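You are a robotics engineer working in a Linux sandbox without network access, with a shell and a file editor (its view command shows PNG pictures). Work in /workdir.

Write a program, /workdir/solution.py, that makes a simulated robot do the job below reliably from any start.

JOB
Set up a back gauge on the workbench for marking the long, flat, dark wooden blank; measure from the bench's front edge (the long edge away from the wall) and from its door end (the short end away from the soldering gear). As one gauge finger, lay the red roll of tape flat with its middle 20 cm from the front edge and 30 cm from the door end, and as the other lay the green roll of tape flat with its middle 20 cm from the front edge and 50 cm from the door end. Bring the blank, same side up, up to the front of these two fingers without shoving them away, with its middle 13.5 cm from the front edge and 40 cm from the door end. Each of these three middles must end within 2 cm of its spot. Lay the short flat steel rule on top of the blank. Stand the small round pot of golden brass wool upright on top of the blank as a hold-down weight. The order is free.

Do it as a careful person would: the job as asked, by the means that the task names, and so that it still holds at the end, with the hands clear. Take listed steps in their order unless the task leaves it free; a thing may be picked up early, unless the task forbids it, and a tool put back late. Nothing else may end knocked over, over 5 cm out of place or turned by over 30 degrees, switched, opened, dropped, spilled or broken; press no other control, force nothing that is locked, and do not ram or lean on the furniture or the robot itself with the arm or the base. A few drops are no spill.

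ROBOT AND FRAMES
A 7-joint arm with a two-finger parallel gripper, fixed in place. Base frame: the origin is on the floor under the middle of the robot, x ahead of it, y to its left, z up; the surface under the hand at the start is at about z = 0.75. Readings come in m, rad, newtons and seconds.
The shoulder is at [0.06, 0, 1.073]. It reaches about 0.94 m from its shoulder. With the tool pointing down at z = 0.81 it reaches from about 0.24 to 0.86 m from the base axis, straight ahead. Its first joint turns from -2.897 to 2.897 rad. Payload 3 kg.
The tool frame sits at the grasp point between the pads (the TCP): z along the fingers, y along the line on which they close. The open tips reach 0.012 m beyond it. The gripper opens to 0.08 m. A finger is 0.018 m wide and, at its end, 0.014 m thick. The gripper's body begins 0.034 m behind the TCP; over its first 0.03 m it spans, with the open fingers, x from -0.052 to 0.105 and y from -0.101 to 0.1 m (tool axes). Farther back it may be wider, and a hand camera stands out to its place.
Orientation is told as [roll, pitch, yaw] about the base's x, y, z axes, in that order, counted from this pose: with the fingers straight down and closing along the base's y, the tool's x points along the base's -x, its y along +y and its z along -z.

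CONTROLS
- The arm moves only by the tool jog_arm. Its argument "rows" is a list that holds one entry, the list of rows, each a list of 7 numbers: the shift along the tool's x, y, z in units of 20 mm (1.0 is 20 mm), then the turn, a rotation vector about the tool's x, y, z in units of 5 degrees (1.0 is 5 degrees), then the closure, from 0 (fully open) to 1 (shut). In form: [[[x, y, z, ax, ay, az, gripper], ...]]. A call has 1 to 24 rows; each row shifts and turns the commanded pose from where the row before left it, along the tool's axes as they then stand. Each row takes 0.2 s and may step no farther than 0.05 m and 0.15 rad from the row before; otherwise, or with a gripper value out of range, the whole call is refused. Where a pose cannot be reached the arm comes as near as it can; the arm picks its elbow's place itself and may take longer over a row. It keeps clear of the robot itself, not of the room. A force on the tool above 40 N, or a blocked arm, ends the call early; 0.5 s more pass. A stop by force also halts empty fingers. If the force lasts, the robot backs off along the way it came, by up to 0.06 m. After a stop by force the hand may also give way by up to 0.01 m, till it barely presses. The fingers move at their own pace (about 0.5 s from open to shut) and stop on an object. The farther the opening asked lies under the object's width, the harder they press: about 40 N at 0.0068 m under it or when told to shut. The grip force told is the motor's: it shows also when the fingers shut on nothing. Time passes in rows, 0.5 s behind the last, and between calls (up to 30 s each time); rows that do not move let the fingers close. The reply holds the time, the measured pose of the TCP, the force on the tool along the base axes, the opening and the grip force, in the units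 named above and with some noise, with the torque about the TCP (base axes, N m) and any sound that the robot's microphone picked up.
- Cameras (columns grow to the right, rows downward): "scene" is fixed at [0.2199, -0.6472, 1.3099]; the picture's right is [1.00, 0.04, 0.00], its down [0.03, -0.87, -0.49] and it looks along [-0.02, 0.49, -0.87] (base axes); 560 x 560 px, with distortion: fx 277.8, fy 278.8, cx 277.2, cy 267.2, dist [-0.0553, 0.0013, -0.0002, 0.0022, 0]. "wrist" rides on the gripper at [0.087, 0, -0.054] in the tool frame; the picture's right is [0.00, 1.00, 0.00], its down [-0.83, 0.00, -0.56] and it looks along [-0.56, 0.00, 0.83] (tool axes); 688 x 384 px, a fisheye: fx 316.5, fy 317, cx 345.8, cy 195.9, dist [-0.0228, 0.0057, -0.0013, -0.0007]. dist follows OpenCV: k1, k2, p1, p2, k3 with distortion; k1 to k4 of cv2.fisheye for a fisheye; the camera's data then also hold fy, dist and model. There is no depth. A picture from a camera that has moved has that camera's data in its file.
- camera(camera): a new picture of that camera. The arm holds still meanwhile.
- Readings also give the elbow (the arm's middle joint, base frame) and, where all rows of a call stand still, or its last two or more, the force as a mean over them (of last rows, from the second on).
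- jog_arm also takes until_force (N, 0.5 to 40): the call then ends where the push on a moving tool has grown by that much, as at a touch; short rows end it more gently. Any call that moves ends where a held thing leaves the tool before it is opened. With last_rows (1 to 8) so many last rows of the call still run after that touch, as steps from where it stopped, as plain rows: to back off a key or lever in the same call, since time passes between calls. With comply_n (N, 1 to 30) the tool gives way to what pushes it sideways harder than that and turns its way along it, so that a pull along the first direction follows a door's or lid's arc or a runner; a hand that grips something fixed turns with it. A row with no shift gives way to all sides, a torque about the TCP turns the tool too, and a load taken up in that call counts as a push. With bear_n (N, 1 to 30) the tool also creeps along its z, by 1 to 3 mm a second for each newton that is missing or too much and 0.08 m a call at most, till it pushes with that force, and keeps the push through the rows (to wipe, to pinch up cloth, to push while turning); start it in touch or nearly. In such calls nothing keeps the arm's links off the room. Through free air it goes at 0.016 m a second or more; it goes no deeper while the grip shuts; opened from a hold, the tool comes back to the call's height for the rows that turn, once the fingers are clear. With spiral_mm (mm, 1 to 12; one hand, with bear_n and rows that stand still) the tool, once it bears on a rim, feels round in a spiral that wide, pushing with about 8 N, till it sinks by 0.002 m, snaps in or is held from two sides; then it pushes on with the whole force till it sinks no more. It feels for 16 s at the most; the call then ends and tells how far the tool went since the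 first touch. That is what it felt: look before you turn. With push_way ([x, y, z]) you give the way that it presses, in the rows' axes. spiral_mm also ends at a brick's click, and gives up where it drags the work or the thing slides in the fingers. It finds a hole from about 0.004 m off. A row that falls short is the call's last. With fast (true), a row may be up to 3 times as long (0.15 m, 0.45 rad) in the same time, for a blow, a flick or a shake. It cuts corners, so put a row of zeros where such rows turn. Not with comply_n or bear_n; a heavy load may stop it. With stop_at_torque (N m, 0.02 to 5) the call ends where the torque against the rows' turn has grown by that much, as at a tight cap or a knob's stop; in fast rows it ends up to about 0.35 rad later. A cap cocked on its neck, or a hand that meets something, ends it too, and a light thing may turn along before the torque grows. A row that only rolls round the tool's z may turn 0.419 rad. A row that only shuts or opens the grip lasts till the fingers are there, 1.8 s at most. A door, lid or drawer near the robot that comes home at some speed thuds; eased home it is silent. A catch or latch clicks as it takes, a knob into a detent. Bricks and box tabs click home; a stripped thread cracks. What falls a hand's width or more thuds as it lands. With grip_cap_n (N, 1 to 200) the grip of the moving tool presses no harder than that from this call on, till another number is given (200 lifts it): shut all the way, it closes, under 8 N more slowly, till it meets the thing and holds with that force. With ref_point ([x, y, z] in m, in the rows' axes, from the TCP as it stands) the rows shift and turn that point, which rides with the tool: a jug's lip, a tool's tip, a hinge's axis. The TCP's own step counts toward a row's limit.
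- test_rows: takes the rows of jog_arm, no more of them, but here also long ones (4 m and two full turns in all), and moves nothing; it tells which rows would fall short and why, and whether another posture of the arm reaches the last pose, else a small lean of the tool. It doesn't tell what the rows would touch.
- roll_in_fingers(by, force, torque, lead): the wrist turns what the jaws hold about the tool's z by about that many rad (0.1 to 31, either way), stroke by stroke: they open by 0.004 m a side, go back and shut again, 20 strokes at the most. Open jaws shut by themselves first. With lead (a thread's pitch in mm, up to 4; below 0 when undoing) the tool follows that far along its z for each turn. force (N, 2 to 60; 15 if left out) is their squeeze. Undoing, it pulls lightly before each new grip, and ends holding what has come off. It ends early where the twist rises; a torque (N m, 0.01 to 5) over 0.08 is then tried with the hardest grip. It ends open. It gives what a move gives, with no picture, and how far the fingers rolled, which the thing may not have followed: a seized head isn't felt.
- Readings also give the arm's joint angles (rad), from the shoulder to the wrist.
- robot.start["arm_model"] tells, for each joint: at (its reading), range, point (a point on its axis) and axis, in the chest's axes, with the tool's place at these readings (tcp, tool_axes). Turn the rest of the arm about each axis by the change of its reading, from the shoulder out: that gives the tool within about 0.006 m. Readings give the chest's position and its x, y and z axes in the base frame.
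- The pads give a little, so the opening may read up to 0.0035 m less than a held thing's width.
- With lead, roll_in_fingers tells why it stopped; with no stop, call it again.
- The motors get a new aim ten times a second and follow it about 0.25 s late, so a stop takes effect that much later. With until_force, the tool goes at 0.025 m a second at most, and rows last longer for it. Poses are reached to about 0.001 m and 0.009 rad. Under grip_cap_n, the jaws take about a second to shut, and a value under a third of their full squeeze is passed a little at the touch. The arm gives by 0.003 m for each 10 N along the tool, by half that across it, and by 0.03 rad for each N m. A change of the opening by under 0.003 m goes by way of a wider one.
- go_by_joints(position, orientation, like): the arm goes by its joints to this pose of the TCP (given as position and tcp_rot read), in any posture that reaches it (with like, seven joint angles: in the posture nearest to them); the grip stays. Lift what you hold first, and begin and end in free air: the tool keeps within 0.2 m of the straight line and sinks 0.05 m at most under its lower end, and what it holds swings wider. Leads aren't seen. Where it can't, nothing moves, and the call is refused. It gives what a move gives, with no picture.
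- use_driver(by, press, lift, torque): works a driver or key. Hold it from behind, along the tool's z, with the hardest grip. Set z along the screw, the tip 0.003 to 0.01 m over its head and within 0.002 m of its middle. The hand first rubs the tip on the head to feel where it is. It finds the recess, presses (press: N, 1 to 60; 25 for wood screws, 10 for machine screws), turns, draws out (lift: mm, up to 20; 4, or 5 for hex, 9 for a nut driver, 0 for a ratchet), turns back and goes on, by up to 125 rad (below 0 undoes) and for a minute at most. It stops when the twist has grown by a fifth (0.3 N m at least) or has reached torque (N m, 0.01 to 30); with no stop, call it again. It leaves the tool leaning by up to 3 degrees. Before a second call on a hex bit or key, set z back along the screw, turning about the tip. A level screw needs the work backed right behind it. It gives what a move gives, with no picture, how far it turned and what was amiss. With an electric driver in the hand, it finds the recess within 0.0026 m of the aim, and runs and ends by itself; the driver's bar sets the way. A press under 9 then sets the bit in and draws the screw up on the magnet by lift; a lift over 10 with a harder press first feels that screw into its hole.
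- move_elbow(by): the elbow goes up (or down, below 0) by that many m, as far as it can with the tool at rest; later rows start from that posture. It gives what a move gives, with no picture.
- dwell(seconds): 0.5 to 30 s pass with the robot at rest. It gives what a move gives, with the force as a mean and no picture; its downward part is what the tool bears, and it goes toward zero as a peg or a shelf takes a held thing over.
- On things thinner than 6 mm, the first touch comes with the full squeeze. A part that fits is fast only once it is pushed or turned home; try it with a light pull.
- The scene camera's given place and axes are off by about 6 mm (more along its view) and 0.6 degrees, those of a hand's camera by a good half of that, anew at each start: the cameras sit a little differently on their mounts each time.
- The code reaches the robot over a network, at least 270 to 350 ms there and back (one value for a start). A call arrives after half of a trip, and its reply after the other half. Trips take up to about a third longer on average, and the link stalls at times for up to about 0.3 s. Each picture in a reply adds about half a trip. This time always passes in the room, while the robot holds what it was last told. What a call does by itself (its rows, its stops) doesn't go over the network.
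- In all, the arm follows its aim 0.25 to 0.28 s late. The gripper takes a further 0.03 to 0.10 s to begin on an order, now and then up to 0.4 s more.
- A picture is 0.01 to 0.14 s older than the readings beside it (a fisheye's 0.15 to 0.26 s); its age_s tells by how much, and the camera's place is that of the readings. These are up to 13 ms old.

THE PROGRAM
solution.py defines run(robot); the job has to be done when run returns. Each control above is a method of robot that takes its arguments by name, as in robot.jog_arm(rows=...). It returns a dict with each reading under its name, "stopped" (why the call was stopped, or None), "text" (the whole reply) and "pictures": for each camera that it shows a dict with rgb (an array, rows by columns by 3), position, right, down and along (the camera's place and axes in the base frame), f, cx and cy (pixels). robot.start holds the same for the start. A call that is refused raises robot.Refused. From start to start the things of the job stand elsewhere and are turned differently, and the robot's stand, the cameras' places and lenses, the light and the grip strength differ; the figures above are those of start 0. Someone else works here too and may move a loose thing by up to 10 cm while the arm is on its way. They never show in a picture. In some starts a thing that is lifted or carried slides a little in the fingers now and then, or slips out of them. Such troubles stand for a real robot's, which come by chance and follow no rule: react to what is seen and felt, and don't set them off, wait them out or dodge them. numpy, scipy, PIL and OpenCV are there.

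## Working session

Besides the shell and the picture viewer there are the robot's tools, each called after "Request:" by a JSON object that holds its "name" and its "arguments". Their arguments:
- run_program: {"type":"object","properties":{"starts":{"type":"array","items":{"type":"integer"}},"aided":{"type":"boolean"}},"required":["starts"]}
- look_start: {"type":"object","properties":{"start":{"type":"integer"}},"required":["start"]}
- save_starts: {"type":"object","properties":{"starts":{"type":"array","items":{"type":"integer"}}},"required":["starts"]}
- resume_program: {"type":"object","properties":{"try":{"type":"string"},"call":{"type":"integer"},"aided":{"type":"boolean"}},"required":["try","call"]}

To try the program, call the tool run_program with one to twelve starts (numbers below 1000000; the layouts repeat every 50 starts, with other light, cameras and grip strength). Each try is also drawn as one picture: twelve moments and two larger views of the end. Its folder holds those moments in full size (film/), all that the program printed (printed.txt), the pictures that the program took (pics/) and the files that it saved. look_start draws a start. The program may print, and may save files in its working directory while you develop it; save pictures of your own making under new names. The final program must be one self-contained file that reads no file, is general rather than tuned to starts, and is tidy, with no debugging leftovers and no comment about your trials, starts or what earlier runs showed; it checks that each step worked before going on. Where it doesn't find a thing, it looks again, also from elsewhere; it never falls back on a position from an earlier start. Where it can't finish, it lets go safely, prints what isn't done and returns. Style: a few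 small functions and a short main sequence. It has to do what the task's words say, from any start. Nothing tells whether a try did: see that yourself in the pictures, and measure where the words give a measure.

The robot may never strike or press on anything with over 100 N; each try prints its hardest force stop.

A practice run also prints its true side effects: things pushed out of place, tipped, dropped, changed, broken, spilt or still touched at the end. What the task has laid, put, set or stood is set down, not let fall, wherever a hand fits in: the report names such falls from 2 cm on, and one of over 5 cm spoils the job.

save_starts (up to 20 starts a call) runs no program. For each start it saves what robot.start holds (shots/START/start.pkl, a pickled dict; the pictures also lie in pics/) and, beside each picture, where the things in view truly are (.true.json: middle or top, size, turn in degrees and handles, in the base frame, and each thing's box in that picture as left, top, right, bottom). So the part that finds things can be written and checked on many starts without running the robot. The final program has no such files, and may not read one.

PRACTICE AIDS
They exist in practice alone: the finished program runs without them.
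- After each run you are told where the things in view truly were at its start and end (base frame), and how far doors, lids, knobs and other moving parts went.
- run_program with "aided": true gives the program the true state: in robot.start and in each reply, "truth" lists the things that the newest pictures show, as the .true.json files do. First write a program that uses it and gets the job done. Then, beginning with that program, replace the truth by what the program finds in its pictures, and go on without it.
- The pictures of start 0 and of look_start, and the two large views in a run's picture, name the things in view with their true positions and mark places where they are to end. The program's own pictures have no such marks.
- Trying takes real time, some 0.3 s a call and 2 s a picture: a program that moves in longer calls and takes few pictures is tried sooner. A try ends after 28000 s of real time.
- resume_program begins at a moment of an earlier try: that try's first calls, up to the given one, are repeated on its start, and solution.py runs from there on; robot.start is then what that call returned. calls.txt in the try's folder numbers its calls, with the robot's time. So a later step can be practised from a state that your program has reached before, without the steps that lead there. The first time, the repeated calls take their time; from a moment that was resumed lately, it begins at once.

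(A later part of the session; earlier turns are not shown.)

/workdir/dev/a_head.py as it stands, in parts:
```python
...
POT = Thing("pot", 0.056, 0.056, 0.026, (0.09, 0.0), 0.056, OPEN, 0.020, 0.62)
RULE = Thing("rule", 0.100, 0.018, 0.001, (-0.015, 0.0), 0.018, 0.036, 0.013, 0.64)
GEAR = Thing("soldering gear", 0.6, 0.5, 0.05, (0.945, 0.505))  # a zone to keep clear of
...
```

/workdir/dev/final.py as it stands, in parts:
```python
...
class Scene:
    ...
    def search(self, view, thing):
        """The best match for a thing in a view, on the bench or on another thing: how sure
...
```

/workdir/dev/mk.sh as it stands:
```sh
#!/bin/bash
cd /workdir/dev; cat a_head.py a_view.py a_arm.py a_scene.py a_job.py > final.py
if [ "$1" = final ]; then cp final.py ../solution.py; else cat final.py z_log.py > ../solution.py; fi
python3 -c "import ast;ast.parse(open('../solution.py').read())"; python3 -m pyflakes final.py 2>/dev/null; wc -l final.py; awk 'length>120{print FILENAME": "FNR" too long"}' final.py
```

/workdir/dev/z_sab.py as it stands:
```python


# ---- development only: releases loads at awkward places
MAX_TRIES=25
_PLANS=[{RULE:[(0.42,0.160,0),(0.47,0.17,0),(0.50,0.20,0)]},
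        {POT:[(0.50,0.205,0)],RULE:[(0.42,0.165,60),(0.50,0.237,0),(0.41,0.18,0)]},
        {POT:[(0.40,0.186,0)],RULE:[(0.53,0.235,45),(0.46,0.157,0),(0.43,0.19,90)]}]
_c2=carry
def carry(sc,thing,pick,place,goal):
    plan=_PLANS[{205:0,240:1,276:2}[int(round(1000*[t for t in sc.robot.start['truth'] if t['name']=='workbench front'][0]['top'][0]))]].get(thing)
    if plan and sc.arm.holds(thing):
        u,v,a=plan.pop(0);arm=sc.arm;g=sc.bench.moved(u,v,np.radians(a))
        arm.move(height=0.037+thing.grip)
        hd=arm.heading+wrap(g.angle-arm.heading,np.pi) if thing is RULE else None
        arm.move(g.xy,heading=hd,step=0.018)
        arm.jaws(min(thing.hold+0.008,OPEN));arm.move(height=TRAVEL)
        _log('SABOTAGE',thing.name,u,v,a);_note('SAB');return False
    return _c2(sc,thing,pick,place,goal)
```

Request:
{"name": "run_program", "arguments": {"starts": [121,124,125,126,127,128,129,130], "aided": true}}

```text
start 121: the program ran to its end; ended at 590 s after 324 calls; force stops 0; side effects: none; picture: runs/043_start121/film.png
truly, at the start (base frame, m): insulating tape middle [0.36, 0.687, 0.759], turned 124.0 degrees; workbench front top [0.24, 0.495, 0.75], turned -45.0 degrees; insulating tape middle [0.283, 0.736, 0.759], turned -45.0 degrees; dark timber offcut middle [0.622, 0.234, 0.765], turned -45.0 degrees; steel rule middle [0.431, 0.615, 0.751], turned -45.0 degrees; brass wool tip cleaner middle [0.411, 0.595, 0.764], turned 50.0 degrees
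truly, at the end (base frame, m): insulating tape middle [0.134, 0.704, 0.759], turned 123.0 degrees; workbench front top [0.24, 0.495, 0.75], turned -45.0 degrees; insulating tape middle [0.273, 0.566, 0.759], turned -47.0 degrees; dark timber offcut middle [0.164, 0.589, 0.765], turned -43.0 degrees; steel rule middle [0.152, 0.598, 0.776], turned 136.0 degrees; brass wool tip cleaner middle [0.229, 0.529, 0.788], turned 50.0 degrees; desoldering pump middle [0.281, 0.883, 0.759], turned 10.0 degrees; pump release button middle [0.3, 0.886, 0.771], slid to -0.0 (shut 0.0, open 0.002); pump plunger middle [0.322, 0.89, 0.763], slid to 0.034 (shut 0.0, open 0.036); tweezers leg middle [0.427, 0.795, 0.755], turned to -0.0 degrees (shut 0.0, open 4.0); steel tweezers middle [0.42, 0.786, 0.751], turned -128.0 degrees; blown fuse middle [0.402, 0.854, 0.756], turned 31.0 degrees; switcher chip middle [0.423, 0.875, 0.756], turned 31.0 degrees
truly, parts that move: tweezers leg turns from 0 (shut) to 4 (open) degrees: -0 at the start, -0 to -0 on the way, -0 at the end; meter dial turns from 0 (shut) to 180 (open) degrees: 90 at the start, 90 to 90 on the way, 90 at the end; pump plunger slides from 0 (shut) to 36 (open) mm: 34 at the start, 34 to 34 on the way, 34 at the end; pump release button slides from 0 (shut) to 2 (open) mm: -0 at the start, -0 to -0 on the way, -0 at the end; narrow ribbon cable turns from -12 (shut) to 80 (open) degrees: 2 at the start, 2 to 2 on the way, 2 at the end; wide ribbon cable turns from -12 (shut) to 80 (open) degrees: -0 at the start, -0 to -0 on the way, -0 at the end
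end t=590 pics=76 cpu=56  front0.61/0.16 f0.52 f0.48 f0.49 f0.50 f0.33 bench[-2.6, 2.2] moved:red red gre bla pot rul LOST rul LOST rul LOST rul LOST pot drag rul pot LOST pot

start 124: the program ran to its end; ended at 471 s after 261 calls; force stops 0; side effects: none; picture: runs/043_start124/film.png
truly, at the start (base frame, m): insulating tape middle [0.318, 0.7, 0.759], turned -45.0 degrees; workbench front top [0.205, 0.53, 0.75], turned -45.0 degrees; insulating tape middle [0.247, 0.771, 0.759], turned -45.0 degrees; dark timber offcut middle [0.34, 0.284, 0.765], turned -45.0 degrees; steel rule middle [0.396, 0.651, 0.751], turned -45.0 degrees; brass wool tip cleaner middle [0.409, 0.655, 0.764], turned 175.0 degrees
truly, at the end (base frame, m): insulating tape middle [0.097, 0.74, 0.759], turned -45.0 degrees; workbench front top [0.205, 0.53, 0.75], turned -45.0 degrees; insulating tape middle [0.239, 0.599, 0.759], turned -45.0 degrees; dark timber offcut middle [0.128, 0.623, 0.765], turned -43.0 degrees; steel rule middle [0.116, 0.633, 0.776], turned -43.0 degrees; brass wool tip cleaner middle [0.192, 0.564, 0.788], turned -172.0 degrees; desoldering pump middle [0.246, 0.918, 0.759], turned 10.0 degrees; pump release button middle [0.264, 0.922, 0.771], slid to -0.0 (shut 0.0, open 0.002); pump plunger middle [0.287, 0.926, 0.763], slid to 0.034 (shut 0.0, open 0.036); tweezers leg middle [0.392, 0.83, 0.755], turned to -0.0 degrees (shut 0.0, open 4.0); steel tweezers middle [0.385, 0.822, 0.751], turned -128.0 degrees; blown fuse middle [0.366, 0.89, 0.756], turned 31.0 degrees; switcher chip middle [0.388, 0.911, 0.756], turned 31.0 degrees; red test probe middle [0.453, 0.814, 0.755], turned -110.0 degrees
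truly, parts that move: station power switch turns from -12 (shut) to 12 (open) degrees: -12 at the start, -12 to -12 on the way, -12 at the end; temperature dial turns from -125 (shut) to 125 (open) degrees: -125 at the start, -125 to -125 on the way, -125 at the end; tweezers leg turns from 0 (shut) to 4 (open) degrees: -0 at the start, -0 to -0 on the way, -0 at the end; meter dial turns from 0 (shut) to 180 (open) degrees: 90 at the start, 90 to 90 on the way, 90 at the end; pump release button slides from 0 (shut) to 2 (open) mm: -0 at the start, -0 to -0 on the way, -0 at the end; pump plunger slides from 0 (shut) to 36 (open) mm: 34 at the start, 34 to 34 on the way, 34 at the end; narrow ribbon cable turns from -12 (shut) to 80 (open) degrees: 2 at the start, 2 to 2 on the way, 2 at the end; wide ribbon cable turns from -12 (shut) to 80 (open) degrees: -0 at the start, -0 to -0 on the way, -0 at the end
end t=471 pics=65 cpu=43  front0.55/0.18 f0.44 f0.39 f0.35 f0.33 f0.35 bench[-4.1, 1.2] red gre bla bla LOST bla pot LOST moved:pot pot rul LOST rul LOST rul

start 125: the program ran to its end; ended at 313 s after 172 calls; force stops 0; side effects: none; picture: runs/043_start125/film.png
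truly, at the start (base frame, m): insulating tape middle [0.67, 0.22, 0.759], turned -90.0 degrees; workbench front top [0.47, 0.18, 0.75], turned -90.0 degrees; insulating tape middle [0.67, 0.32, 0.759], turned -90.0 degrees; dark timber offcut middle [0.392, 0.131, 0.765], turned -90.0 degrees; steel rule middle [0.69, 0.13, 0.751], turned -90.0 degrees; brass wool tip cleaner middle [0.72, 0.115, 0.764], turned -6.0 degrees; player front panel middle [0.772, 0.022, 0.789], turned -5.0 degrees; large cross screwdriver middle [0.724, -0.024, 0.795], turned -178.0 degrees; red lead plug middle [0.827, 0.092, 0.789], turned -113.0 degrees; black lead plug middle [0.834, 0.108, 0.789], turned -113.0 degrees; player top cover middle [0.787, -0.07, 0.765], turned -95.0 degrees
truly, at the end (base frame, m): insulating tape middle [0.542, 0.403, 0.759], turned -91.0 degrees; workbench front top [0.47, 0.18, 0.75], turned -90.0 degrees; insulating tape middle [0.541, 0.2, 0.759], turned -90.0 degrees; dark timber offcut middle [0.481, 0.299, 0.765], turned -88.0 degrees; steel rule middle [0.478, 0.316, 0.776], turned 92.0 degrees; brass wool tip cleaner middle [0.484, 0.207, 0.788], turned 8.0 degrees; desoldering pump middle [0.773, 0.425, 0.759], turned -35.0 degrees; pump release button middle [0.789, 0.414, 0.771], slid to -0.0 (shut 0.0, open 0.002); pump plunger middle [0.808, 0.401, 0.763], slid to 0.034 (shut 0.0, open 0.036); tweezers leg middle [0.814, 0.26, 0.755], turned to -0.0 degrees (shut 0.0, open 4.0); steel tweezers middle [0.803, 0.258, 0.751], turned -173.0 degrees; blown fuse middle [0.838, 0.32, 0.756], turned -14.0 degrees; switcher chip middle [0.868, 0.319, 0.756], turned -14.0 degrees
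truly, parts that move: tweezers leg turns from 0 (shut) to 4 (open) degrees: -0 at the start, -0 to -0 on the way, -0 at the end; meter dial turns from 0 (shut) to 180 (open) degrees: 90 at the start, 90 to 90 on the way, 90 at the end; pump plunger slides from 0 (shut) to 36 (open) mm: 34 at the start, 34 to 34 on the way, 34 at the end; pump release button slides from 0 (shut) to 2 (open) mm: -0 at the start, -0 to -0 on the way, -0 at the end; narrow ribbon cable turns from -12 (shut) to 80 (open) degrees: 2 at the start, 2 to 2 on the way, 2 at the end; wide ribbon cable turns from -12 (shut) to 80 (open) degrees: -0 at the start, -0 to -0 on the way, -0 at the end; volume shaft turns from 0 (shut) to 270 (open) degrees: 0 at the start, 0 to 0 on the way, 0 at the end
end t=313 pics=45 cpu=22  front0.37/0.19 f0.54 f0.52 f0.50 f0.45 f0.37 bench[-1.4, 2.2] red gre LOST gre bla pot rul

start 126: the program ran to its end; ended at 299 s after 160 calls; force stops 0; side effects: none; picture: runs/043_start126/film.png
truly, at the start (base frame, m): insulating tape middle [0.353, 0.665, 0.759], turned -45.0 degrees; workbench front top [0.24, 0.495, 0.75], turned -45.0 degrees; insulating tape middle [0.283, 0.736, 0.759], turned -45.0 degrees; dark timber offcut middle [0.497, 0.134, 0.765], turned -45.0 degrees; steel rule middle [0.431, 0.615, 0.751], turned -45.0 degrees; brass wool tip cleaner middle [0.465, 0.625, 0.764], turned -50.0 degrees; player front panel middle [0.565, 0.597, 0.789], turned 40.0 degrees
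truly, at the end (base frame, m): insulating tape middle [0.133, 0.705, 0.759], turned -45.0 degrees; workbench front top [0.24, 0.495, 0.75], turned -45.0 degrees; insulating tape middle [0.274, 0.564, 0.759], turned -45.0 degrees; dark timber offcut middle [0.163, 0.588, 0.765], turned -43.0 degrees; steel rule middle [0.149, 0.597, 0.776], turned 137.0 degrees; brass wool tip cleaner middle [0.23, 0.525, 0.788], turned -33.0 degrees; desoldering pump middle [0.281, 0.883, 0.759], turned 10.0 degrees; pump release button middle [0.3, 0.886, 0.771], slid to -0.0 (shut 0.0, open 0.002); pump plunger middle [0.322, 0.89, 0.763], slid to 0.034 (shut 0.0, open 0.036); tweezers leg middle [0.427, 0.795, 0.755], turned to -0.0 degrees (shut 0.0, open 4.0); steel tweezers middle [0.42, 0.786, 0.751], turned -128.0 degrees; blown fuse middle [0.402, 0.854, 0.756], turned 31.0 degrees; switcher chip middle [0.423, 0.875, 0.756], turned 31.0 degrees
truly, parts that move: tweezers leg turns from 0 (shut) to 4 (open) degrees: -0 at the start, -0 to -0 on the way, -0 at the end; meter dial turns from 0 (shut) to 180 (open) degrees: 90 at the start, 90 to 90 on the way, 90 at the end; pump plunger slides from 0 (shut) to 36 (open) mm: 34 at the start, 34 to 34 on the way, 34 at the end; pump release button slides from 0 (shut) to 2 (open) mm: -0 at the start, -0 to -0 on the way, -0 at the end; narrow ribbon cable turns from -12 (shut) to 80 (open) degrees: 2 at the start, 2 to 2 on the way, 2 at the end; wide ribbon cable turns from -12 (shut) to 80 (open) degrees: -0 at the start, -0 to -0 on the way, -0 at the end; volume shaft turns from 0 (shut) to 270 (open) degrees: 0 at the start, 0 to 0 on the way, 0 at the end; top grey drawer unit drawer slides from 0 (shut) to 455 (open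) mm: 0 at the start, 0 to 0 on the way, 0 at the end
end t=299 pics=44 cpu=23  front0.64/0.17 f0.50 f0.46 f0.46 f0.47 f0.39 bench[-2.7, 1.7] red gre bla pot rul

start 127: the program ran to its end; ended at 307 s after 158 calls; force stops 0; side effects: none; picture: runs/043_start127/film.png
truly, at the start (base frame, m): insulating tape middle [0.67, 0.27, 0.759], turned -90.0 degrees; workbench front top [0.47, 0.23, 0.75], turned -90.0 degrees; insulating tape middle [0.686, 0.353, 0.759], turned -165.0 degrees; dark timber offcut middle [0.421, -0.042, 0.765], turned -90.0 degrees; steel rule middle [0.69, 0.18, 0.751], turned -90.0 degrees; brass wool tip cleaner middle [0.719, 0.19, 0.764], turned -85.0 degrees; player front panel middle [0.772, 0.072, 0.789], turned -5.0 degrees; large cross screwdriver middle [0.724, 0.026, 0.795], turned -178.0 degrees; player top cover middle [0.787, -0.02, 0.765], turned -95.0 degrees; red lead plug middle [0.827, 0.142, 0.789], turned -113.0 degrees; black lead plug middle [0.834, 0.158, 0.789], turned -113.0 degrees; white vape middle [0.835, -0.052, 0.791], turned -76.0 degrees; meter dial middle [0.874, 0.142, 0.796], turned to 90.0 degrees (shut 0.0, open 180.0); oval cap middle [0.865, 0.002, 0.792], turned -112.0 degrees; tweezers leg middle [0.814, 0.31, 0.755], turned to -0.0 degrees (shut 0.0, open 4.0); steel tweezers middle [0.803, 0.308, 0.751], turned -173.0 degrees
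truly, at the end (base frame, m): insulating tape middle [0.541, 0.453, 0.759], turned -90.0 degrees; workbench front top [0.47, 0.23, 0.75], turned -90.0 degrees; insulating tape middle [0.541, 0.255, 0.759], turned -165.0 degrees; dark timber offcut middle [0.48, 0.356, 0.765], turned -88.0 degrees; steel rule middle [0.477, 0.37, 0.776], turned 92.0 degrees; brass wool tip cleaner middle [0.481, 0.265, 0.788], turned -83.0 degrees; desoldering pump middle [0.773, 0.475, 0.759], turned -35.0 degrees; pump release button middle [0.789, 0.464, 0.771], slid to -0.0 (shut 0.0, open 0.002); pump plunger middle [0.808, 0.451, 0.763], slid to 0.034 (shut 0.0, open 0.036); tweezers leg middle [0.814, 0.31, 0.755], turned to -0.0 degrees (shut 0.0, open 4.0); steel tweezers middle [0.803, 0.308, 0.751], turned -173.0 degrees; blown fuse middle [0.838, 0.37, 0.756], turned -14.0 degrees; switcher chip middle [0.868, 0.369, 0.756], turned -14.0 degrees
truly, parts that move: meter dial turns from 0 (shut) to 180 (open) degrees: 90 at the start, 90 to 90 on the way, 90 at the end; tweezers leg turns from 0 (shut) to 4 (open) degrees: -0 at the start, -0 to -0 on the way, -0 at the end; station power switch turns from -12 (shut) to 12 (open) degrees: -12 at the start, -12 to -12 on the way, -12 at the end; temperature dial turns from -125 (shut) to 125 (open) degrees: -125 at the start, -125 to -125 on the way, -125 at the end; pump plunger slides from 0 (shut) to 36 (open) mm: 34 at the start, 34 to 34 on the way, 34 at the end; pump release button slides from 0 (shut) to 2 (open) mm: -0 at the start, -0 to -0 on the way, -0 at the end; narrow ribbon cable turns from -12 (shut) to 80 (open) degrees: 2 at the start, 2 to 2 on the way, 2 at the end; wide ribbon cable turns from -12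 (shut) to 80 (open) degrees: -0 at the start, -0 to -0 on the way, -0 at the end
end t=307 pics=44 cpu=23  front0.40/0.16 f0.43 f0.39 f0.37 f0.34 f0.31 bench[-3.9, 0.6] red gre bla pot rul

start 128: the program ran to its end; ended at 474 s after 249 calls; force stops 2, the hardest at 40 N; side effects: none; picture: runs/043_start128/film.png
truly, at the start (base frame, m): insulating tape middle [0.283, 0.665, 0.759], turned -45.0 degrees; workbench front top [0.17, 0.495, 0.75], turned -45.0 degrees; insulating tape middle [0.212, 0.735, 0.759], turned -45.0 degrees; dark timber offcut middle [0.308, 0.331, 0.765], turned -45.0 degrees; steel rule middle [0.36, 0.615, 0.751], turned -45.0 degrees; brass wool tip cleaner middle [0.352, 0.563, 0.763], turned 43.0 degrees; player front panel middle [0.494, 0.597, 0.789], turned 40.0 degrees; large cross screwdriver middle [0.493, 0.531, 0.795], turned -133.0 degrees; player top cover middle [0.57, 0.543, 0.765], turned -50.0 degrees
truly, at the end (base frame, m): insulating tape middle [0.067, 0.701, 0.759], turned -45.0 degrees; workbench front top [0.17, 0.495, 0.75], turned -45.0 degrees; insulating tape middle [0.206, 0.562, 0.759], turned -45.0 degrees; dark timber offcut middle [0.095, 0.589, 0.765], turned -42.0 degrees; steel rule middle [0.086, 0.596, 0.776], turned 137.0 degrees; brass wool tip cleaner middle [0.161, 0.53, 0.788], turned 53.0 degrees; desoldering pump middle [0.21, 0.883, 0.759], turned 10.0 degrees; pump release button middle [0.229, 0.886, 0.771], slid to -0.0 (shut 0.0, open 0.002); pump plunger middle [0.252, 0.89, 0.763], slid to 0.034 (shut 0.0, open 0.036); tweezers leg middle [0.357, 0.795, 0.755], turned to -0.0 degrees (shut 0.0, open 4.0); steel tweezers middle [0.35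, 0.786, 0.751], turned -128.0 degrees; blown fuse middle [0.331, 0.854, 0.756], turned 31.0 degrees; switcher chip middle [0.352, 0.875, 0.756], turned 31.0 degrees; red test probe middle [0.418, 0.778, 0.755], turned -110.0 degrees
truly, parts that move: meter dial turns from 0 (shut) to 180 (open) degrees: 90 at the start, 90 to 90 on the way, 90 at the end; tweezers leg turns from 0 (shut) to 4 (open) degrees: -0 at the start, -0 to -0 on the way, -0 at the end; pump release button slides from 0 (shut) to 2 (open) mm: -0 at the start, -0 to -0 on the way, -0 at the end; pump plunger slides from 0 (shut) to 36 (open) mm: 34 at the start, 34 to 34 on the way, 34 at the end; narrow ribbon cable turns from -12 (shut) to 80 (open) degrees: 2 at the start, 2 to 2 on the way, 2 at the end; wide ribbon cable turns from -12 (shut) to 80 (open) degrees: -0 at the start, -0 to -0 on the way, -0 at the end
end t=474 pics=59 cpu=40  front0.59/0.19 f0.49 f0.44 f0.41 f0.39 f0.35 bench[-1.1, 2.6] red gre bla pot rul LOST pot LOST pot drag rul pot

start 129: the program ran to its end; ended at 306 s after 169 calls; force stops 0; side effects: none; picture: runs/043_start129/film.png
truly, at the start (base frame, m): insulating tape middle [0.67, 0.22, 0.759], turned -90.0 degrees; workbench front top [0.47, 0.18, 0.75], turned -90.0 degrees; insulating tape middle [0.67, 0.32, 0.759], turned -90.0 degrees; dark timber offcut middle [0.458, -0.164, 0.765], turned -90.0 degrees; steel rule middle [0.69, 0.13, 0.751], turned -90.0 degrees; brass wool tip cleaner middle [0.72, 0.095, 0.764], turned -175.0 degrees
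truly, at the end (base frame, m): insulating tape middle [0.541, 0.404, 0.759], turned -91.0 degrees; workbench front top [0.47, 0.18, 0.75], turned -90.0 degrees; insulating tape middle [0.542, 0.205, 0.759], turned -90.0 degrees; dark timber offcut middle [0.481, 0.302, 0.765], turned -88.0 degrees; steel rule middle [0.479, 0.318, 0.776], turned 92.0 degrees; brass wool tip cleaner middle [0.485, 0.21, 0.788], turned -159.0 degrees; desoldering pump middle [0.773, 0.425, 0.759], turned -35.0 degrees; pump release button middle [0.789, 0.414, 0.771], slid to -0.0 (shut 0.0, open 0.002); pump plunger middle [0.808, 0.401, 0.763], slid to 0.034 (shut 0.0, open 0.036); tweezers leg middle [0.814, 0.259, 0.755], turned to -0.0 degrees (shut 0.0, open 4.0); steel tweezers middle [0.803, 0.258, 0.751], turned -173.0 degrees; blown fuse middle [0.838, 0.319, 0.756], turned -14.0 degrees; switcher chip middle [0.868, 0.319, 0.756], turned -14.0 degrees
truly, parts that move: tweezers leg turns from 0 (shut) to 4 (open) degrees: -0 at the start, -0 to -0 on the way, -0 at the end; meter dial turns from 0 (shut) to 180 (open) degrees: 90 at the start, 90 to 90 on the way, 90 at the end; pump plunger slides from 0 (shut) to 36 (open) mm: 34 at the start, 34 to 34 on the way, 34 at the end; pump release button slides from 0 (shut) to 2 (open) mm: -0 at the start, -0 to -0 on the way, -0 at the end; narrow ribbon cable turns from -12 (shut) to 80 (open) degrees: 2 at the start, 2 to 2 on the way, 2 at the end; select button slides from 0 (shut) to 2 (open) mm: -0 at the start, -0 to -0 on the way, -0 at the end; wide ribbon cable turns from -12 (shut) to 80 (open) degrees: -0 at the start, -0 to -0 on the way, -0 at the end; volume shaft turns from 0 (shut) to 270 (open) degrees: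 0 at the start, 0 to 0 on the way, 0 at the end
end t=306 pics=47 cpu=24  front0.53/0.16 f0.55 f0.54 f0.55 f0.51 f0.34 bench[-4.5, 1.2] moved:red red gre bla pot rul

start 130: the program ran to its end; ended at 364 s after 186 calls; force stops 0; side effects: none; picture: runs/043_start130/film.png
truly, at the start (base frame, m): insulating tape middle [0.374, 0.681, 0.759], turned 138.0 degrees; workbench front top [0.24, 0.495, 0.75], turned -45.0 degrees; insulating tape middle [0.283, 0.736, 0.759], turned -45.0 degrees; dark timber offcut middle [0.354, 0.381, 0.765], turned -45.0 degrees; steel rule middle [0.431, 0.615, 0.751], turned -45.0 degrees; brass wool tip cleaner middle [0.453, 0.61, 0.764], turned -96.0 degrees
truly, at the end (base frame, m): insulating tape middle [0.132, 0.704, 0.759], turned 142.0 degrees; workbench front top [0.24, 0.495, 0.75], turned -45.0 degrees; insulating tape middle [0.274, 0.563, 0.759], turned -45.0 degrees; dark timber offcut middle [0.163, 0.587, 0.765], turned -43.0 degrees; steel rule middle [0.152, 0.595, 0.776], turned -43.0 degrees; brass wool tip cleaner middle [0.23, 0.525, 0.788], turned -79.0 degrees; desoldering pump middle [0.281, 0.883, 0.759], turned 10.0 degrees; pump release button middle [0.3, 0.886, 0.771], slid to -0.0 (shut 0.0, open 0.002); pump plunger middle [0.322, 0.89, 0.763], slid to 0.034 (shut 0.0, open 0.036); tweezers leg middle [0.427, 0.795, 0.755], turned to -0.0 degrees (shut 0.0, open 4.0); steel tweezers middle [0.42, 0.786, 0.751], turned -128.0 degrees; blown fuse middle [0.402, 0.854, 0.756], turned 31.0 degrees; switcher chip middle [0.423, 0.875, 0.756], turned 31.0 degrees; red test probe middle [0.489, 0.778, 0.755], turned -110.0 degrees
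truly, parts that move: tweezers leg turns from 0 (shut) to 4 (open) degrees: -0 at the start, -0 to -0 on the way, -0 at the end; meter dial turns from 0 (shut) to 180 (open) degrees: 90 at the start, 90 to 90 on the way, 90 at the end; pump plunger slides from 0 (shut) to 36 (open) mm: 34 at the start, 34 to 34 on the way, 34 at the end; pump release button slides from 0 (shut) to 2 (open) mm: -0 at the start, -0 to -0 on the way, -0 at the end; narrow ribbon cable turns from -12 (shut) to 80 (open) degrees: 2 at the start, 2 to 2 on the way, 2 at the end; wide ribbon cable turns from -12 (shut) to 80 (open) degrees: -0 at the start, -0 to -0 on the way, -0 at the end; volume shaft turns from 0 (shut) to 270 (open) degrees: 0 at the start, 0 to 0 on the way, 0 at the end
end t=364 pics=50 cpu=29  front0.60/0.15 f0.49 f0.42 f0.39 f0.38 f0.34 bench[-4.1, 0.8] red gre moved:bla bla pot rul LOST rul
```

```bash
cd /workdir/runs; cp -r 043_* ../keep/; for r in 128 121; do echo == $r; sed -n '/PICK pot/,$p' 043_start$r/log.txt | grep -E 'PICK|CARRY|DRAG|see [0-9]+ rule|40 N|REVIEW (pot|rule)' | cut -c1-140; done
```

```text
== 128
PICK pot True (0.601 0.304) hd 0 h 0.0196 gap 0.0552 t=195
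CARRY pot True (0.492 0.140) goal (0.492 0.140) hd 17 h 0.0572 gap 0.0550 None t=208
REVIEW pot 0.0012 True
  see 34 rule 0.89/0.33/0.25/0.45 (0.572 0.347) 0 0.000 err 0.5 0.9 0.6deg lev 0.000 tilt 0
  see 35 rule 0.93 (0.571 0.347) 0 0.000 err 0.4 0.9 0.1deg lev 0.000 tilt 0
  see 36 rule 0.93 (0.571 0.347) 0 0.000 err 0.5 0.9 0.1deg lev 0.000 tilt 0
PICK rule True (0.572 0.347) hd 0 h 0.0128 gap 0.0172 t=251
CARRY rule False (0.386 0.136) goal (0.387 0.136) hd -178 h 0.0504 gap 0.0131 stopped in row 13: the held thing left the tool; the commanded
  see 38 rule 0.88/0.22/0.15/0.45 (0.399 0.188) 2 0.000 err 0.6 -0.1 -0.4deg lev 0.000 tilt 0
  see 39 rule 0.77/0.37/0.19/0.49 (0.399 0.187) 2 0.000 err 0.6 -0.6 0.1deg lev 0.000 tilt 0
REVIEW rule 0.0764 False
PICK pot True (0.497 0.138) hd 137 h 0.0443 gap 0.0554 t=291
   short stopped in row 2: the force on the tool passed its limit at 40 N (the  [] h 0.0578
CARRY pot False (0.496 0.137) goal (0.510 0.060) hd 137 h 0.0578 gap 0.0490 stopped in row 2: the force on the tool passed its limit at 40 N
   short stopped in row 2: the force on the tool passed its limit at 40 N (the  [] h 0.0604
REVIEW pot 0.0025 True
PICK pot True (0.490 0.145) hd 138 h 0.0451 gap 0.0549 t=318
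CARRY pot True (0.490 0.060) goal (0.490 0.060) hd 138 h 0.0318 gap 0.0549 None t=323
REVIEW pot 0.1049 False
  see 46 rule 0.67/0.32/0.14/0.46/0.19 (0.398 0.187) 2 0.000 err -0.3 -0.6 -0.4deg lev 0.000 tilt 0
DRAG (0.398 0.187) (0.410 0.280)
  see 48 rule 0.75/0.23/0.22/0.43 (0.410 0.279) 4 0.000 err 0.7 0.0 0.6deg lev 0.000 tilt 0
REVIEW rule 0.1654 False
  see 49 rule 0.75/0.11/0.23/0.40 (0.409 0.279) 4 0.000 err -0.0 0.0 0.6deg lev 0.000 tilt 0
PICK rule True (0.407 0.278) hd -176 h 0.0129 gap 0.0172 t=392
CARRY rule True (0.387 0.139) goal (0.387 0.139) hd -178 h 0.0505 gap 0.0172 None t=396
  see 51 rule 0.57/0.32/0.15/0.82/0.16 (0.390 0.140) 2 0.025 err -0.1 0.5 0.1deg lev 0.025 tilt 0
REVIEW rule 0.0017 True
PICK pot True (0.492 0.063) hd 138 h 0.0199 gap 0.0550 t=428
CARRY pot True (0.491 0.143) goal (0.491 0.143) hd 138 h 0.0586 gap 0.0550 None t=437
REVIEW pot 0.0015 True
REVIEW pot 0.0004 True
  see 59 rule 0.59/0.35/0.13/0.85 (0.390 0.140) 2 0.025 err -0.2 0.8 0.1deg lev 0.025 tilt 0
REVIEW rule 0.0020 True
== 121
PICK pot True (0.570 0.319) hd 15 h 0.0197 gap 0.0551 t=202
CARRY pot True (0.492 0.141) goal (0.492 0.141) hd 17 h 0.0566 gap 0.0551 None t=213
REVIEW pot 0.0017 True
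  see 38 rule 0.85/0.29/0.24/0.43 (0.573 0.349) -0 0.000 err 0.1 0.2 0.6deg lev 0.000 tilt 0
  see 39 rule 0.90 (0.572 0.349) -1 0.000 err -0.3 -0.4 0.1deg lev 0.000 tilt 0
  see 40 rule 0.91 (0.572 0.348) -1 0.000 err -0.1 -0.9 0.1deg lev 0.000 tilt 0
PICK rule True (0.573 0.348) hd -1 h 0.0129 gap 0.0172 t=257
CARRY rule False (0.541 0.337) goal (0.387 0.138) hd -178 h 0.0397 gap 0.0158 stopped in row 6: the held thing left the tool; the commanded 
  see 42 rule 0.87/0.25 (0.544 0.338) 20 0.000 err 0.2 -1.0 -0.4deg lev 0.000 tilt 0
  see 43 rule 0.91/0.26 (0.545 0.338) 20 0.000 err 0.5 -0.9 0.1deg lev 0.000 tilt 0
REVIEW rule 0.2367 False
  see 44 rule 0.92/0.20 (0.545 0.338) 20 0.000 err 0.4 -0.9 -0.4deg lev 0.000 tilt 0
PICK rule True (0.544 0.338) hd 20 h 0.0129 gap 0.0170 t=299
CARRY rule False (0.545 0.338) goal (0.387 0.138) hd -178 h 0.0405 gap 0.0130 None t=301
  see 46 rule 0.85/0.24 (0.544 0.337) 20 0.000 err 0.8 -0.3 0.1deg lev 0.000 tilt 0
REVIEW rule 0.2367 False
  see 47 rule 0.91/0.20 (0.544 0.337) 20 0.000 err 0.8 -0.3 -0.4deg lev 0.000 tilt 0
PICK rule True (0.544 0.338) hd 20 h 0.0129 gap 0.0172 t=330
CARRY rule False (0.388 0.137) goal (0.387 0.138) hd -179 h 0.0491 gap 0.0133 stopped in row 9: the held thing left the tool; the commanded 
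  see 49 rule 0.84/0.29/0.27/0.45 (0.401 0.202) 0 0.000 err 0.3 0.1 -0.9deg lev 0.000 tilt 0
  see 50 rule 0.81/0.42/0.27/0.44 (0.401 0.201) 1 0.000 err 0.3 -0.6 0.1deg lev 0.000 tilt 0
REVIEW rule 0.0879 False
  see 51 rule 0.69/0.29/0.22/0.42 (0.400 0.201) 0 0.000 err -0.2 -0.4 -0.4deg lev 0.000 tilt 0
PICK rule True (0.401 0.202) hd -179 h 0.0127 gap 0.0170 t=374
CARRY rule False (0.386 0.138) goal (0.387 0.138) hd -178 h 0.0499 gap 0.0130 None t=377
  see 53 rule 0.65/0.28/0.14/0.44 (0.391 0.180) -5 0.000 err -0.5 0.4 -0.9deg lev 0.000 tilt 0
  see 54 rule 0.70/0.33/0.17/0.46 (0.392 0.179) -4 0.000 err -0.1 -0.3 0.1deg lev 0.000 tilt 0
REVIEW rule 0.0684 False
PICK pot True (0.498 0.140) hd 137 h 0.0450 gap 0.0552 t=406
CARRY pot True (0.510 0.060) goal (0.510 0.060) hd 137 h 0.0315 gap 0.0552 None t=410
REVIEW pot 0.1041 False
  see 58 rule 0.64/0.30/0.14/0.44 (0.391 0.179) -4 0.000 err -1.3 -0.2 0.1deg lev 0.000 tilt 0
DRAG (0.391 0.179) (0.410 0.280)
  see 60 rule 0.75/0.24/0.22/0.44 (0.406 0.269) -6 0.000 err -0.1 -0.6 0.6deg lev 0.000 tilt 0
REVIEW rule 0.1581 False
  see 61 rule 0.65/0.12/0.18/0.39 (0.406 0.270) -6 0.000 err -0.5 -0.1 0.1deg lev 0.000 tilt 0
PICK rule True (0.405 0.270) hd 174 h 0.0128 gap 0.0173 t=480
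CARRY rule True (0.387 0.139) goal (0.387 0.139) hd -178 h 0.0495 gap 0.0172 None t=485
  see 63 rule 0.55/0.31/0.13/0.88/0.14 (0.388 0.138) 1 0.025 err -0.3 0.7 0.2deg lev 0.025 tilt 0
REVIEW rule 0.0007 True
PICK pot True (0.511 0.063) hd 137 h 0.0203 gap 0.0553 t=516
CARRY pot False (0.393 0.082) goal (0.492 0.142) hd 137 h 0.0583 gap 0.0000 stopped in row 9: the held thing left the tool; the commanded po
REVIEW pot 0.0930 False
PICK pot True (0.468 0.073) hd 120 h 0.0199 gap 0.0547 t=546
CARRY pot True (0.492 0.142) goal (0.492 0.142) hd 122 h 0.0580 gap 0.0547 None t=555
REVIEW pot 0.0007 True
REVIEW pot 0.0005 True
  see 76 rule 0.56/0.31/0.13/0.88 (0.388 0.138) 1 0.025 err 0.4 0.1 0.2deg lev 0.025 tilt 0
REVIEW rule 0.0007 True
```

```bash
cd /workdir/dev; cat > st.py <<'EOF'
import re,sys,glob,numpy as np
np.set_printoptions(precision=2,suppress=True)
R={}
for f in sorted(glob.glob('/workdir/runs/%s_start*/log.txt'%sys.argv[1])):
    L=open(f).read()
    for m in re.finditer(r'see (\d+) (red tape|green tape|blank|pot|rule) (\S+) \(.*?err (\S+) (\S+)(?: (\S+)deg)?',L):
        if re.search(r'close %s %s '%(m[1],m[2]),L): R.setdefault(m[2],[]).append((max(map(float,m[3].split('/'))),float(m[4]),float(m[5]),float(m[6] or 0),int(f.split('start')[1].split('/')[0]),int(m[1])))
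for k,v in R.items():
    v=np.array(v);e=np.hypot(v[:,1],v[:,2]);print(k,len(v),'score',np.percentile(v[:,0],[0,5,50]),'err',np.percentile(e,[50,95,100]),'ang',abs(v[:,3]).max(),'worst',v[e.argmax(),4:],'weakest',v[v[:,0].argmin(),4:])
EOF
python3 st.py 043; grep -h -E 'see [0-9]+ blank' ../runs/043_*/log.txt | awk '{print $4}' | sort -n | head -20 | tr '\n' ' '; sed -n '/PICK green/,$p' ../runs/043_start124/log.txt | grep -E 'PICK|CARRY|DRAG|see [0-9]+ (blank)|40 N|REVIEW' | cut -c1-130
```

```text
red tape 46 score [0.83 0.88 0.93] err [ 0.7   7.12 35.31] ang 0.0 worst [121.  26.] weakest [121.  26.]
green tape 42 score [0.71 0.74 0.86] err [1.72 6.27 8.52] ang 0.0 worst [124.  13.] weakest [124.  24.]
blank 76 score [0.59 0.6  0.73] err [ 1.8   3.36 23.92] ang 0.9 worst [130.  29.] weakest [121.  52.]
pot 48 score [0.82 0.84 0.9 ] err [2.66 4.1  4.42] ang 0.0 worst [128.  52.] weakest [129.  46.]
rule 59 score [0.64 0.67 0.88] err [0.71 1.22 1.32] ang 0.9 worst [121.  58.] weakest [121.  58.]
0.24 0.27 0.28 0.30 0.32 0.42 0.44 0.46 0.52 0.59 0.60 0.60 0.60 0.60 0.61 0.61 0.61 0.61 0.62 0.62 PICK green tape True (0.385 0.330) hd 120 h 0.0160 gap 0.0618 t=133
CARRY green tape True (0.500 0.200) goal (0.500 0.200) hd 120 h 0.0279 gap 0.0618 None t=138
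REVIEW green tape 0.0014 True
  see 30 blank 0.79 (0.790 0.048) 0 0.000 err -2.9 -1.6 0.1deg lev 0.000 tilt 0
PICK blank True (0.775 0.048) hd -180 h 0.0147 gap 0.0402 t=163
CARRY blank True (0.385 0.138) goal (0.400 0.139) hd -178 h 0.0271 gap 0.0401 None t=172
  see 31 blank 0.75 (0.420 0.137) 2 0.000 err -1.1 -1.9 0.1deg lev 0.000 tilt 0
  see 32 blank 0.76 (0.420 0.138) 2 0.000 err -1.2 -1.5 -0.4deg lev 0.000 tilt 0
REVIEW blank 0.0210 False
  see 33 blank 0.73 (0.417 0.136) 2 0.000 err -4.1 -2.9 -0.4deg lev 0.000 tilt 0
PICK blank True (0.402 0.136) hd -178 h 0.0149 gap 0.0400 t=198
CARRY blank False (0.402 0.136) goal (0.400 0.139) hd -178 h 0.0460 gap 0.0290 None t=200
  see 34 blank 0.72 (0.420 0.138) -1 0.000 err -1.4 -1.4 0.1deg lev 0.000 tilt 0
  see 35 blank 0.76 (0.420 0.137) -0 0.000 err -1.6 -1.8 0.6deg lev 0.000 tilt 0
REVIEW blank 0.0232 False
  see 36 blank 0.74 (0.417 0.137) -1 0.000 err -4.2 -2.3 0.1deg lev 0.000 tilt 0
PICK blank True (0.402 0.137) hd 179 h 0.0146 gap 0.0400 t=228
CARRY blank True (0.385 0.139) goal (0.400 0.139) hd -178 h 0.0272 gap 0.0400 None t=232
  see 37 blank 0.73 (0.403 0.138) 2 0.000 err -0.7 -1.4 -0.4deg lev 0.000 tilt 0
REVIEW blank 0.0038 True
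PICK pot True (0.578 0.361) hd 0 h 0.0199 gap 0.0555 t=256
CARRY pot False (0.421 0.241) goal (0.493 0.141) hd 17 h 0.0305 gap 0.0000 stopped in row 14: the held thing left the tool; the co
  see 39 blank 0.75 (0.403 0.138) 2 0.000 err -1.0 -1.7 0.1deg lev 0.000 tilt 0
  see 40 blank 0.75 (0.403 0.138) 2 0.000 err -1.0 -1.4 -0.4deg lev 0.000 tilt 0
REVIEW blank 0.0035 True
REVIEW pot 0.1689 False
  see 43 blank 0.75 (0.403 0.138) 2 0.000 err -0.8 -1.8 0.1deg lev 0.000 tilt 0
REVIEW blank 0.0031 True
REVIEW pot 0.2295 False
PICK pot True (0.489 0.346) hd 150 h 0.0195 gap 0.0551 t=298
CARRY pot True (0.493 0.141) goal (0.493 0.141) hd 152 h 0.0572 gap 0.0551 None t=308
  see 46 blank 0.62 (0.403 0.139) 2 0.000 err -1.0 -1.3 -0.4deg lev 0.000 tilt 0
REVIEW blank 0.0034 True
REVIEW pot 0.0003 True
PICK rule True (0.574 0.349) hd 0 h 0.0128 gap 0.0175 t=351
CARRY rule False (0.509 0.317) goal (0.388 0.138) hd -178 h 0.0250 gap 0.0125 stopped in row 12: the held thing left the tool; the
  see 51 blank 0.63 (0.403 0.138) 2 0.000 err -1.1 -1.5 -0.4deg lev 0.000 tilt 0
REVIEW blank 0.0034 True
REVIEW rule 0.2333 False
PICK rule True (0.514 0.318) hd -120 h 0.0128 gap 0.0172 t=390
CARRY rule False (0.450 0.270) goal (0.388 0.138) hd -178 h 0.0415 gap 0.0138 stopped in row 8: the held thing left the tool; the 
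  see 55 blank 0.63 (0.403 0.138) 2 0.000 err -1.0 -1.6 0.1deg lev 0.000 tilt 0
REVIEW blank 0.0028 True
REVIEW rule 0.2174 False
PICK rule True (0.500 0.308) hd -129 h 0.0128 gap 0.0173 t=428
CARRY rule True (0.388 0.138) goal (0.388 0.138) hd -178 h 0.0501 gap 0.0172 None t=434
  see 59 blank 0.61 (0.403 0.139) 2 0.000 err -1.1 -1.1 -0.4deg lev 0.000 tilt 0
REVIEW blank 0.0033 True
REVIEW rule 0.0011 True
REVIEW red tape 0.0009 True
REVIEW green tape 0.0017 True
  see 63 blank 0.61 (0.403 0.138) 2 0.000 err -1.2 -1.7 0.1deg lev 0.000 tilt 0
REVIEW blank 0.0026 True
REVIEW pot 0.0007 True
REVIEW rule 0.0000 True
```

```bash
cd /workdir/dev; sed -i 's/0.018, 0.036, 0.013, 0.64)/0.018, 0.036, 0.013, 0.62)/' a_head.py; python3 - <<'EOF'
s=open('z_sab.py').read()
a=s.index('_PLANS=');b=s.index('_c2=')
s=s[:a]+'''_PLANS=[{RULE:[(0.39,0.158,0),(0.39,0.166,0)]},
        {RULE:[(0.39,0.162,2),(0.395,0.175,20)]},
        {POT:[(0.385,0.15,0),(0.39,0.195,0)],RULE:[(0.39,0.153,8),(0.39,0.170,0)]}]
'''+s[b:]
open('z_sab.py','w').write(s)
EOF
./mk.sh; cat ../solution.py z_sab.py > s.py; cp s.py ../solution.py
```

```text
878 final.py
```

Request:
{"name": "run_program", "arguments": {"starts": [114,115,112], "aided": true}}

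```text
start 114: the program ran to its end; ended at 651 s after 350 calls; force stops 0; side effects: none; picture: runs/044_start114/film.png
truly, at the start (base frame, m): insulating tape middle [0.305, 0.64, 0.759], turned 48.0 degrees; workbench front top [0.205, 0.46, 0.75], turned -45.0 degrees; insulating tape middle [0.247, 0.7, 0.759], turned -45.0 degrees; dark timber offcut middle [0.45, 0.179, 0.765], turned -45.0 degrees; steel rule middle [0.396, 0.58, 0.751], turned -45.0 degrees; brass wool tip cleaner middle [0.426, 0.59, 0.764], turned 39.0 degrees; player front panel middle [0.53, 0.562, 0.789], turned 40.0 degrees; large cross screwdriver middle [0.529, 0.495, 0.795], turned -133.0 degrees; player top cover middle [0.606, 0.507, 0.765], turned -50.0 degrees; soldering iron middle [0.723, 0.292, 0.789], turned 45.0 degrees; white vape middle [0.662, 0.518, 0.791], turned -31.0 degrees; red lead plug middle [0.52, 0.65, 0.789], turned -68.0 degrees; black lead plug middle [0.513, 0.666, 0.789], turned -68.0 degrees; oval cap middle [0.645, 0.578, 0.792], turned -67.0 degrees; iron stand middle [0.731, 0.3, 0.779], turned -45.0 degrees
truly, at the end (base frame, m): insulating tape middle [0.1, 0.664, 0.759], turned 60.0 degrees; workbench front top [0.205, 0.46, 0.75], turned -45.0 degrees; insulating tape middle [0.239, 0.528, 0.759], turned -45.0 degrees; dark timber offcut middle [0.129, 0.552, 0.765], turned -43.0 degrees; steel rule middle [0.117, 0.561, 0.776], turned 137.0 degrees; brass wool tip cleaner middle [0.194, 0.491, 0.788], turned 51.0 degrees; desoldering pump middle [0.246, 0.848, 0.759], turned 10.0 degrees; pump release button middle [0.265, 0.851, 0.771], slid to -0.0 (shut 0.0, open 0.002); pump plunger middle [0.287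, 0.855, 0.763], slid to 0.034 (shut 0.0, open 0.036); tweezers leg middle [0.392, 0.759, 0.755], turned to -0.0 degrees (shut 0.0, open 4.0); steel tweezers middle [0.385, 0.751, 0.751], turned -128.0 degrees; blown fuse middle [0.367, 0.819, 0.756], turned 31.0 degrees; switcher chip middle [0.388, 0.84, 0.756], turned 31.0 degrees; red test probe middle [0.454, 0.743, 0.755], turned -110.0 degrees
truly, parts that move: tweezers leg turns from 0 (shut) to 4 (open) degrees: -0 at the start, -0 to -0 on the way, -0 at the end; meter dial turns from 0 (shut) to 180 (open) degrees: 90 at the start, 90 to 90 on the way, 90 at the end; pump plunger slides from 0 (shut) to 36 (open) mm: 34 at the start, 34 to 34 on the way, 34 at the end; pump release button slides from 0 (shut) to 2 (open) mm: -0 at the start, -0 to -0 on the way, -0 at the end; narrow ribbon cable turns from -12 (shut) to 80 (open) degrees: 2 at the start, 2 to 2 on the way, 2 at the end; wide ribbon cable turns from -12 (shut) to 80 (open) degrees: -0 at the start, -0 to -0 on the way, -0 at the end
end t=651 pics=81 cpu=67  front0.40/0.19 f0.53 f0.50 f0.48 f0.44 f0.35 bench[-1.7, 1.6] red gre bla bla pot LOST pot rul SAB rul SAB pot drag drag moved:rul rul LOST rul LOST rul pot

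start 115: the program ran to its end; ended at 515 s after 269 calls; force stops 0; side effects: none; picture: runs/044_start115/film.png
truly, at the start (base frame, m): insulating tape middle [0.336, 0.655, 0.759], turned 11.0 degrees; workbench front top [0.24, 0.495, 0.75], turned -45.0 degrees; insulating tape middle [0.283, 0.735, 0.759], turned -45.0 degrees; dark timber offcut middle [0.609, 0.234, 0.765], turned -45.0 degrees; steel rule middle [0.431, 0.615, 0.751], turned -45.0 degrees; brass wool tip cleaner middle [0.466, 0.621, 0.764], turned -49.0 degrees; player front panel middle [0.565, 0.597, 0.789], turned 40.0 degrees; large cross screwdriver middle [0.564, 0.531, 0.795], turned -133.0 degrees; player top cover middle [0.641, 0.542, 0.765], turned -50.0 degrees; red lead plug middle [0.555, 0.685, 0.789], turned -68.0 degrees; black lead plug middle [0.548, 0.702, 0.789], turned -68.0 degrees; white vape middle [0.697, 0.554, 0.791], turned -31.0 degrees; oval cap middle [0.681, 0.613, 0.792], turned -67.0 degrees; meter dial middle [0.588, 0.718, 0.796], turned to 90.0 degrees (shut 0.0, open 180.0); soldering iron middle [0.758, 0.327, 0.789], turned 45.0 degrees
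truly, at the end (base frame, m): insulating tape middle [0.133, 0.703, 0.759], turned 10.0 degrees; workbench front top [0.24, 0.495, 0.75], turned -45.0 degrees; insulating tape middle [0.275, 0.562, 0.759], turned -46.0 degrees; dark timber offcut middle [0.164, 0.586, 0.765], turned -43.0 degrees; steel rule middle [0.151, 0.594, 0.776], turned -43.0 degrees; brass wool tip cleaner middle [0.227, 0.529, 0.788], turned -30.0 degrees; desoldering pump middle [0.281, 0.883, 0.759], turned 10.0 degrees; pump release button middle [0.3, 0.886, 0.771], slid to -0.0 (shut 0.0, open 0.002); pump plunger middle [0.323, 0.89, 0.763], slid to 0.034 (shut 0.0, open 0.036); tweezers leg middle [0.428, 0.795, 0.755], turned to -0.0 degrees (shut 0.0, open 4.0); steel tweezers middle [0.421, 0.786, 0.751], turned -128.0 degrees; blown fuse middle [0.402, 0.854, 0.756], turned 31.0 degrees; switcher chip middle [0.423, 0.875, 0.756], turned 31.0 degrees
truly, parts that move: meter dial turns from 0 (shut) to 180 (open) degrees: 90 at the start, 90 to 90 on the way, 90 at the end; tweezers leg turns from 0 (shut) to 4 (open) degrees: -0 at the start, -0 to -0 on the way, -0 at the end; pump plunger slides from 0 (shut) to 36 (open) mm: 34 at the start, 34 to 34 on the way, 34 at the end; pump release button slides from 0 (shut) to 2 (open) mm: -0 at the start, -0 to -0 on the way, -0 at the end; narrow ribbon cable turns from -12 (shut) to 80 (open) degrees: 2 at the start, 2 to 2 on the way, 2 at the end; wide ribbon cable turns from -12 (shut) to 80 (open) degrees: -0 at the start, -0 to -0 on the way, -0 at the end; volume shaft turns from 0 (shut) to 270 (open) degrees: 0 at the start, 0 to 0 on the way, 0 at the end; top grey drawer unit drawer slides from 0 (shut) to 455 (open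) mm: 0 at the start, 0 to 0 on the way, 0 at the end
end t=515 pics=63 cpu=49  front0.58/0.18 f0.52 f0.50 f0.50 f0.51 f0.40 bench[-1.3, 1.9] red gre bla pot rul SAB pot drag rul SAB drag rul pot

start 112: the program ran to its end; ended at 526 s after 280 calls; force stops 0; side effects: none; picture: runs/044_start112/film.png
truly, at the start (base frame, m): insulating tape middle [0.389, 0.629, 0.759], turned -45.0 degrees; workbench front top [0.276, 0.46, 0.75], turned -45.0 degrees; insulating tape middle [0.307, 0.674, 0.759], turned 10.0 degrees; dark timber offcut middle [0.436, 0.198, 0.765], turned -45.0 degrees; steel rule middle [0.466, 0.58, 0.751], turned -45.0 degrees; brass wool tip cleaner middle [0.487, 0.574, 0.764], turned 29.0 degrees
truly, at the end (base frame, m): insulating tape middle [0.168, 0.668, 0.759], turned -44.0 degrees; workbench front top [0.276, 0.46, 0.75], turned -45.0 degrees; insulating tape middle [0.31, 0.528, 0.759], turned 10.0 degrees; dark timber offcut middle [0.199, 0.553, 0.765], turned -43.0 degrees; steel rule middle [0.188, 0.562, 0.776], turned -43.0 degrees; brass wool tip cleaner middle [0.263, 0.495, 0.788], turned 28.0 degrees; desoldering pump middle [0.316, 0.848, 0.759], turned 10.0 degrees; pump release button middle [0.335, 0.851, 0.771], slid to -0.0 (shut 0.0, open 0.002); pump plunger middle [0.358, 0.855, 0.763], slid to 0.034 (shut 0.0, open 0.036); tweezers leg middle [0.463, 0.76, 0.755], turned to -0.0 degrees (shut 0.0, open 4.0); steel tweezers middle [0.456, 0.751, 0.751], turned -128.0 degrees; blown fuse middle [0.437, 0.819, 0.756], turned 31.0 degrees; switcher chip middle [0.458, 0.84, 0.756], turned 31.0 degrees; red test probe middle [0.524, 0.743, 0.755], turned -110.0 degrees
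truly, parts that move: tweezers leg turns from 0 (shut) to 4 (open) degrees: -0 at the start, -0 to -0 on the way, -0 at the end; pump plunger slides from 0 (shut) to 36 (open) mm: 34 at the start, 34 to 34 on the way, 34 at the end; pump release button slides from 0 (shut) to 2 (open) mm: -0 at the start, -0 to -0 on the way, -0 at the end; meter dial turns from 0 (shut) to 180 (open) degrees: 90 at the start, 90 to 90 on the way, 90 at the end; narrow ribbon cable turns from -12 (shut) to 80 (open) degrees: 2 at the start, 2 to 2 on the way, 2 at the end
end t=526 pics=65 cpu=45  front0.61/0.19 f0.45 f0.40 f0.38 f0.38 f0.37 bench[-3.8, 1.4] red gre bla pot SAB pot SAB pot rul SAB rul SAB pot drag rul pot
```

```bash
cd /workdir/dev; cp -r ../runs/044_* ../keep/; ./mk.sh
```

```text
878 final.py
```

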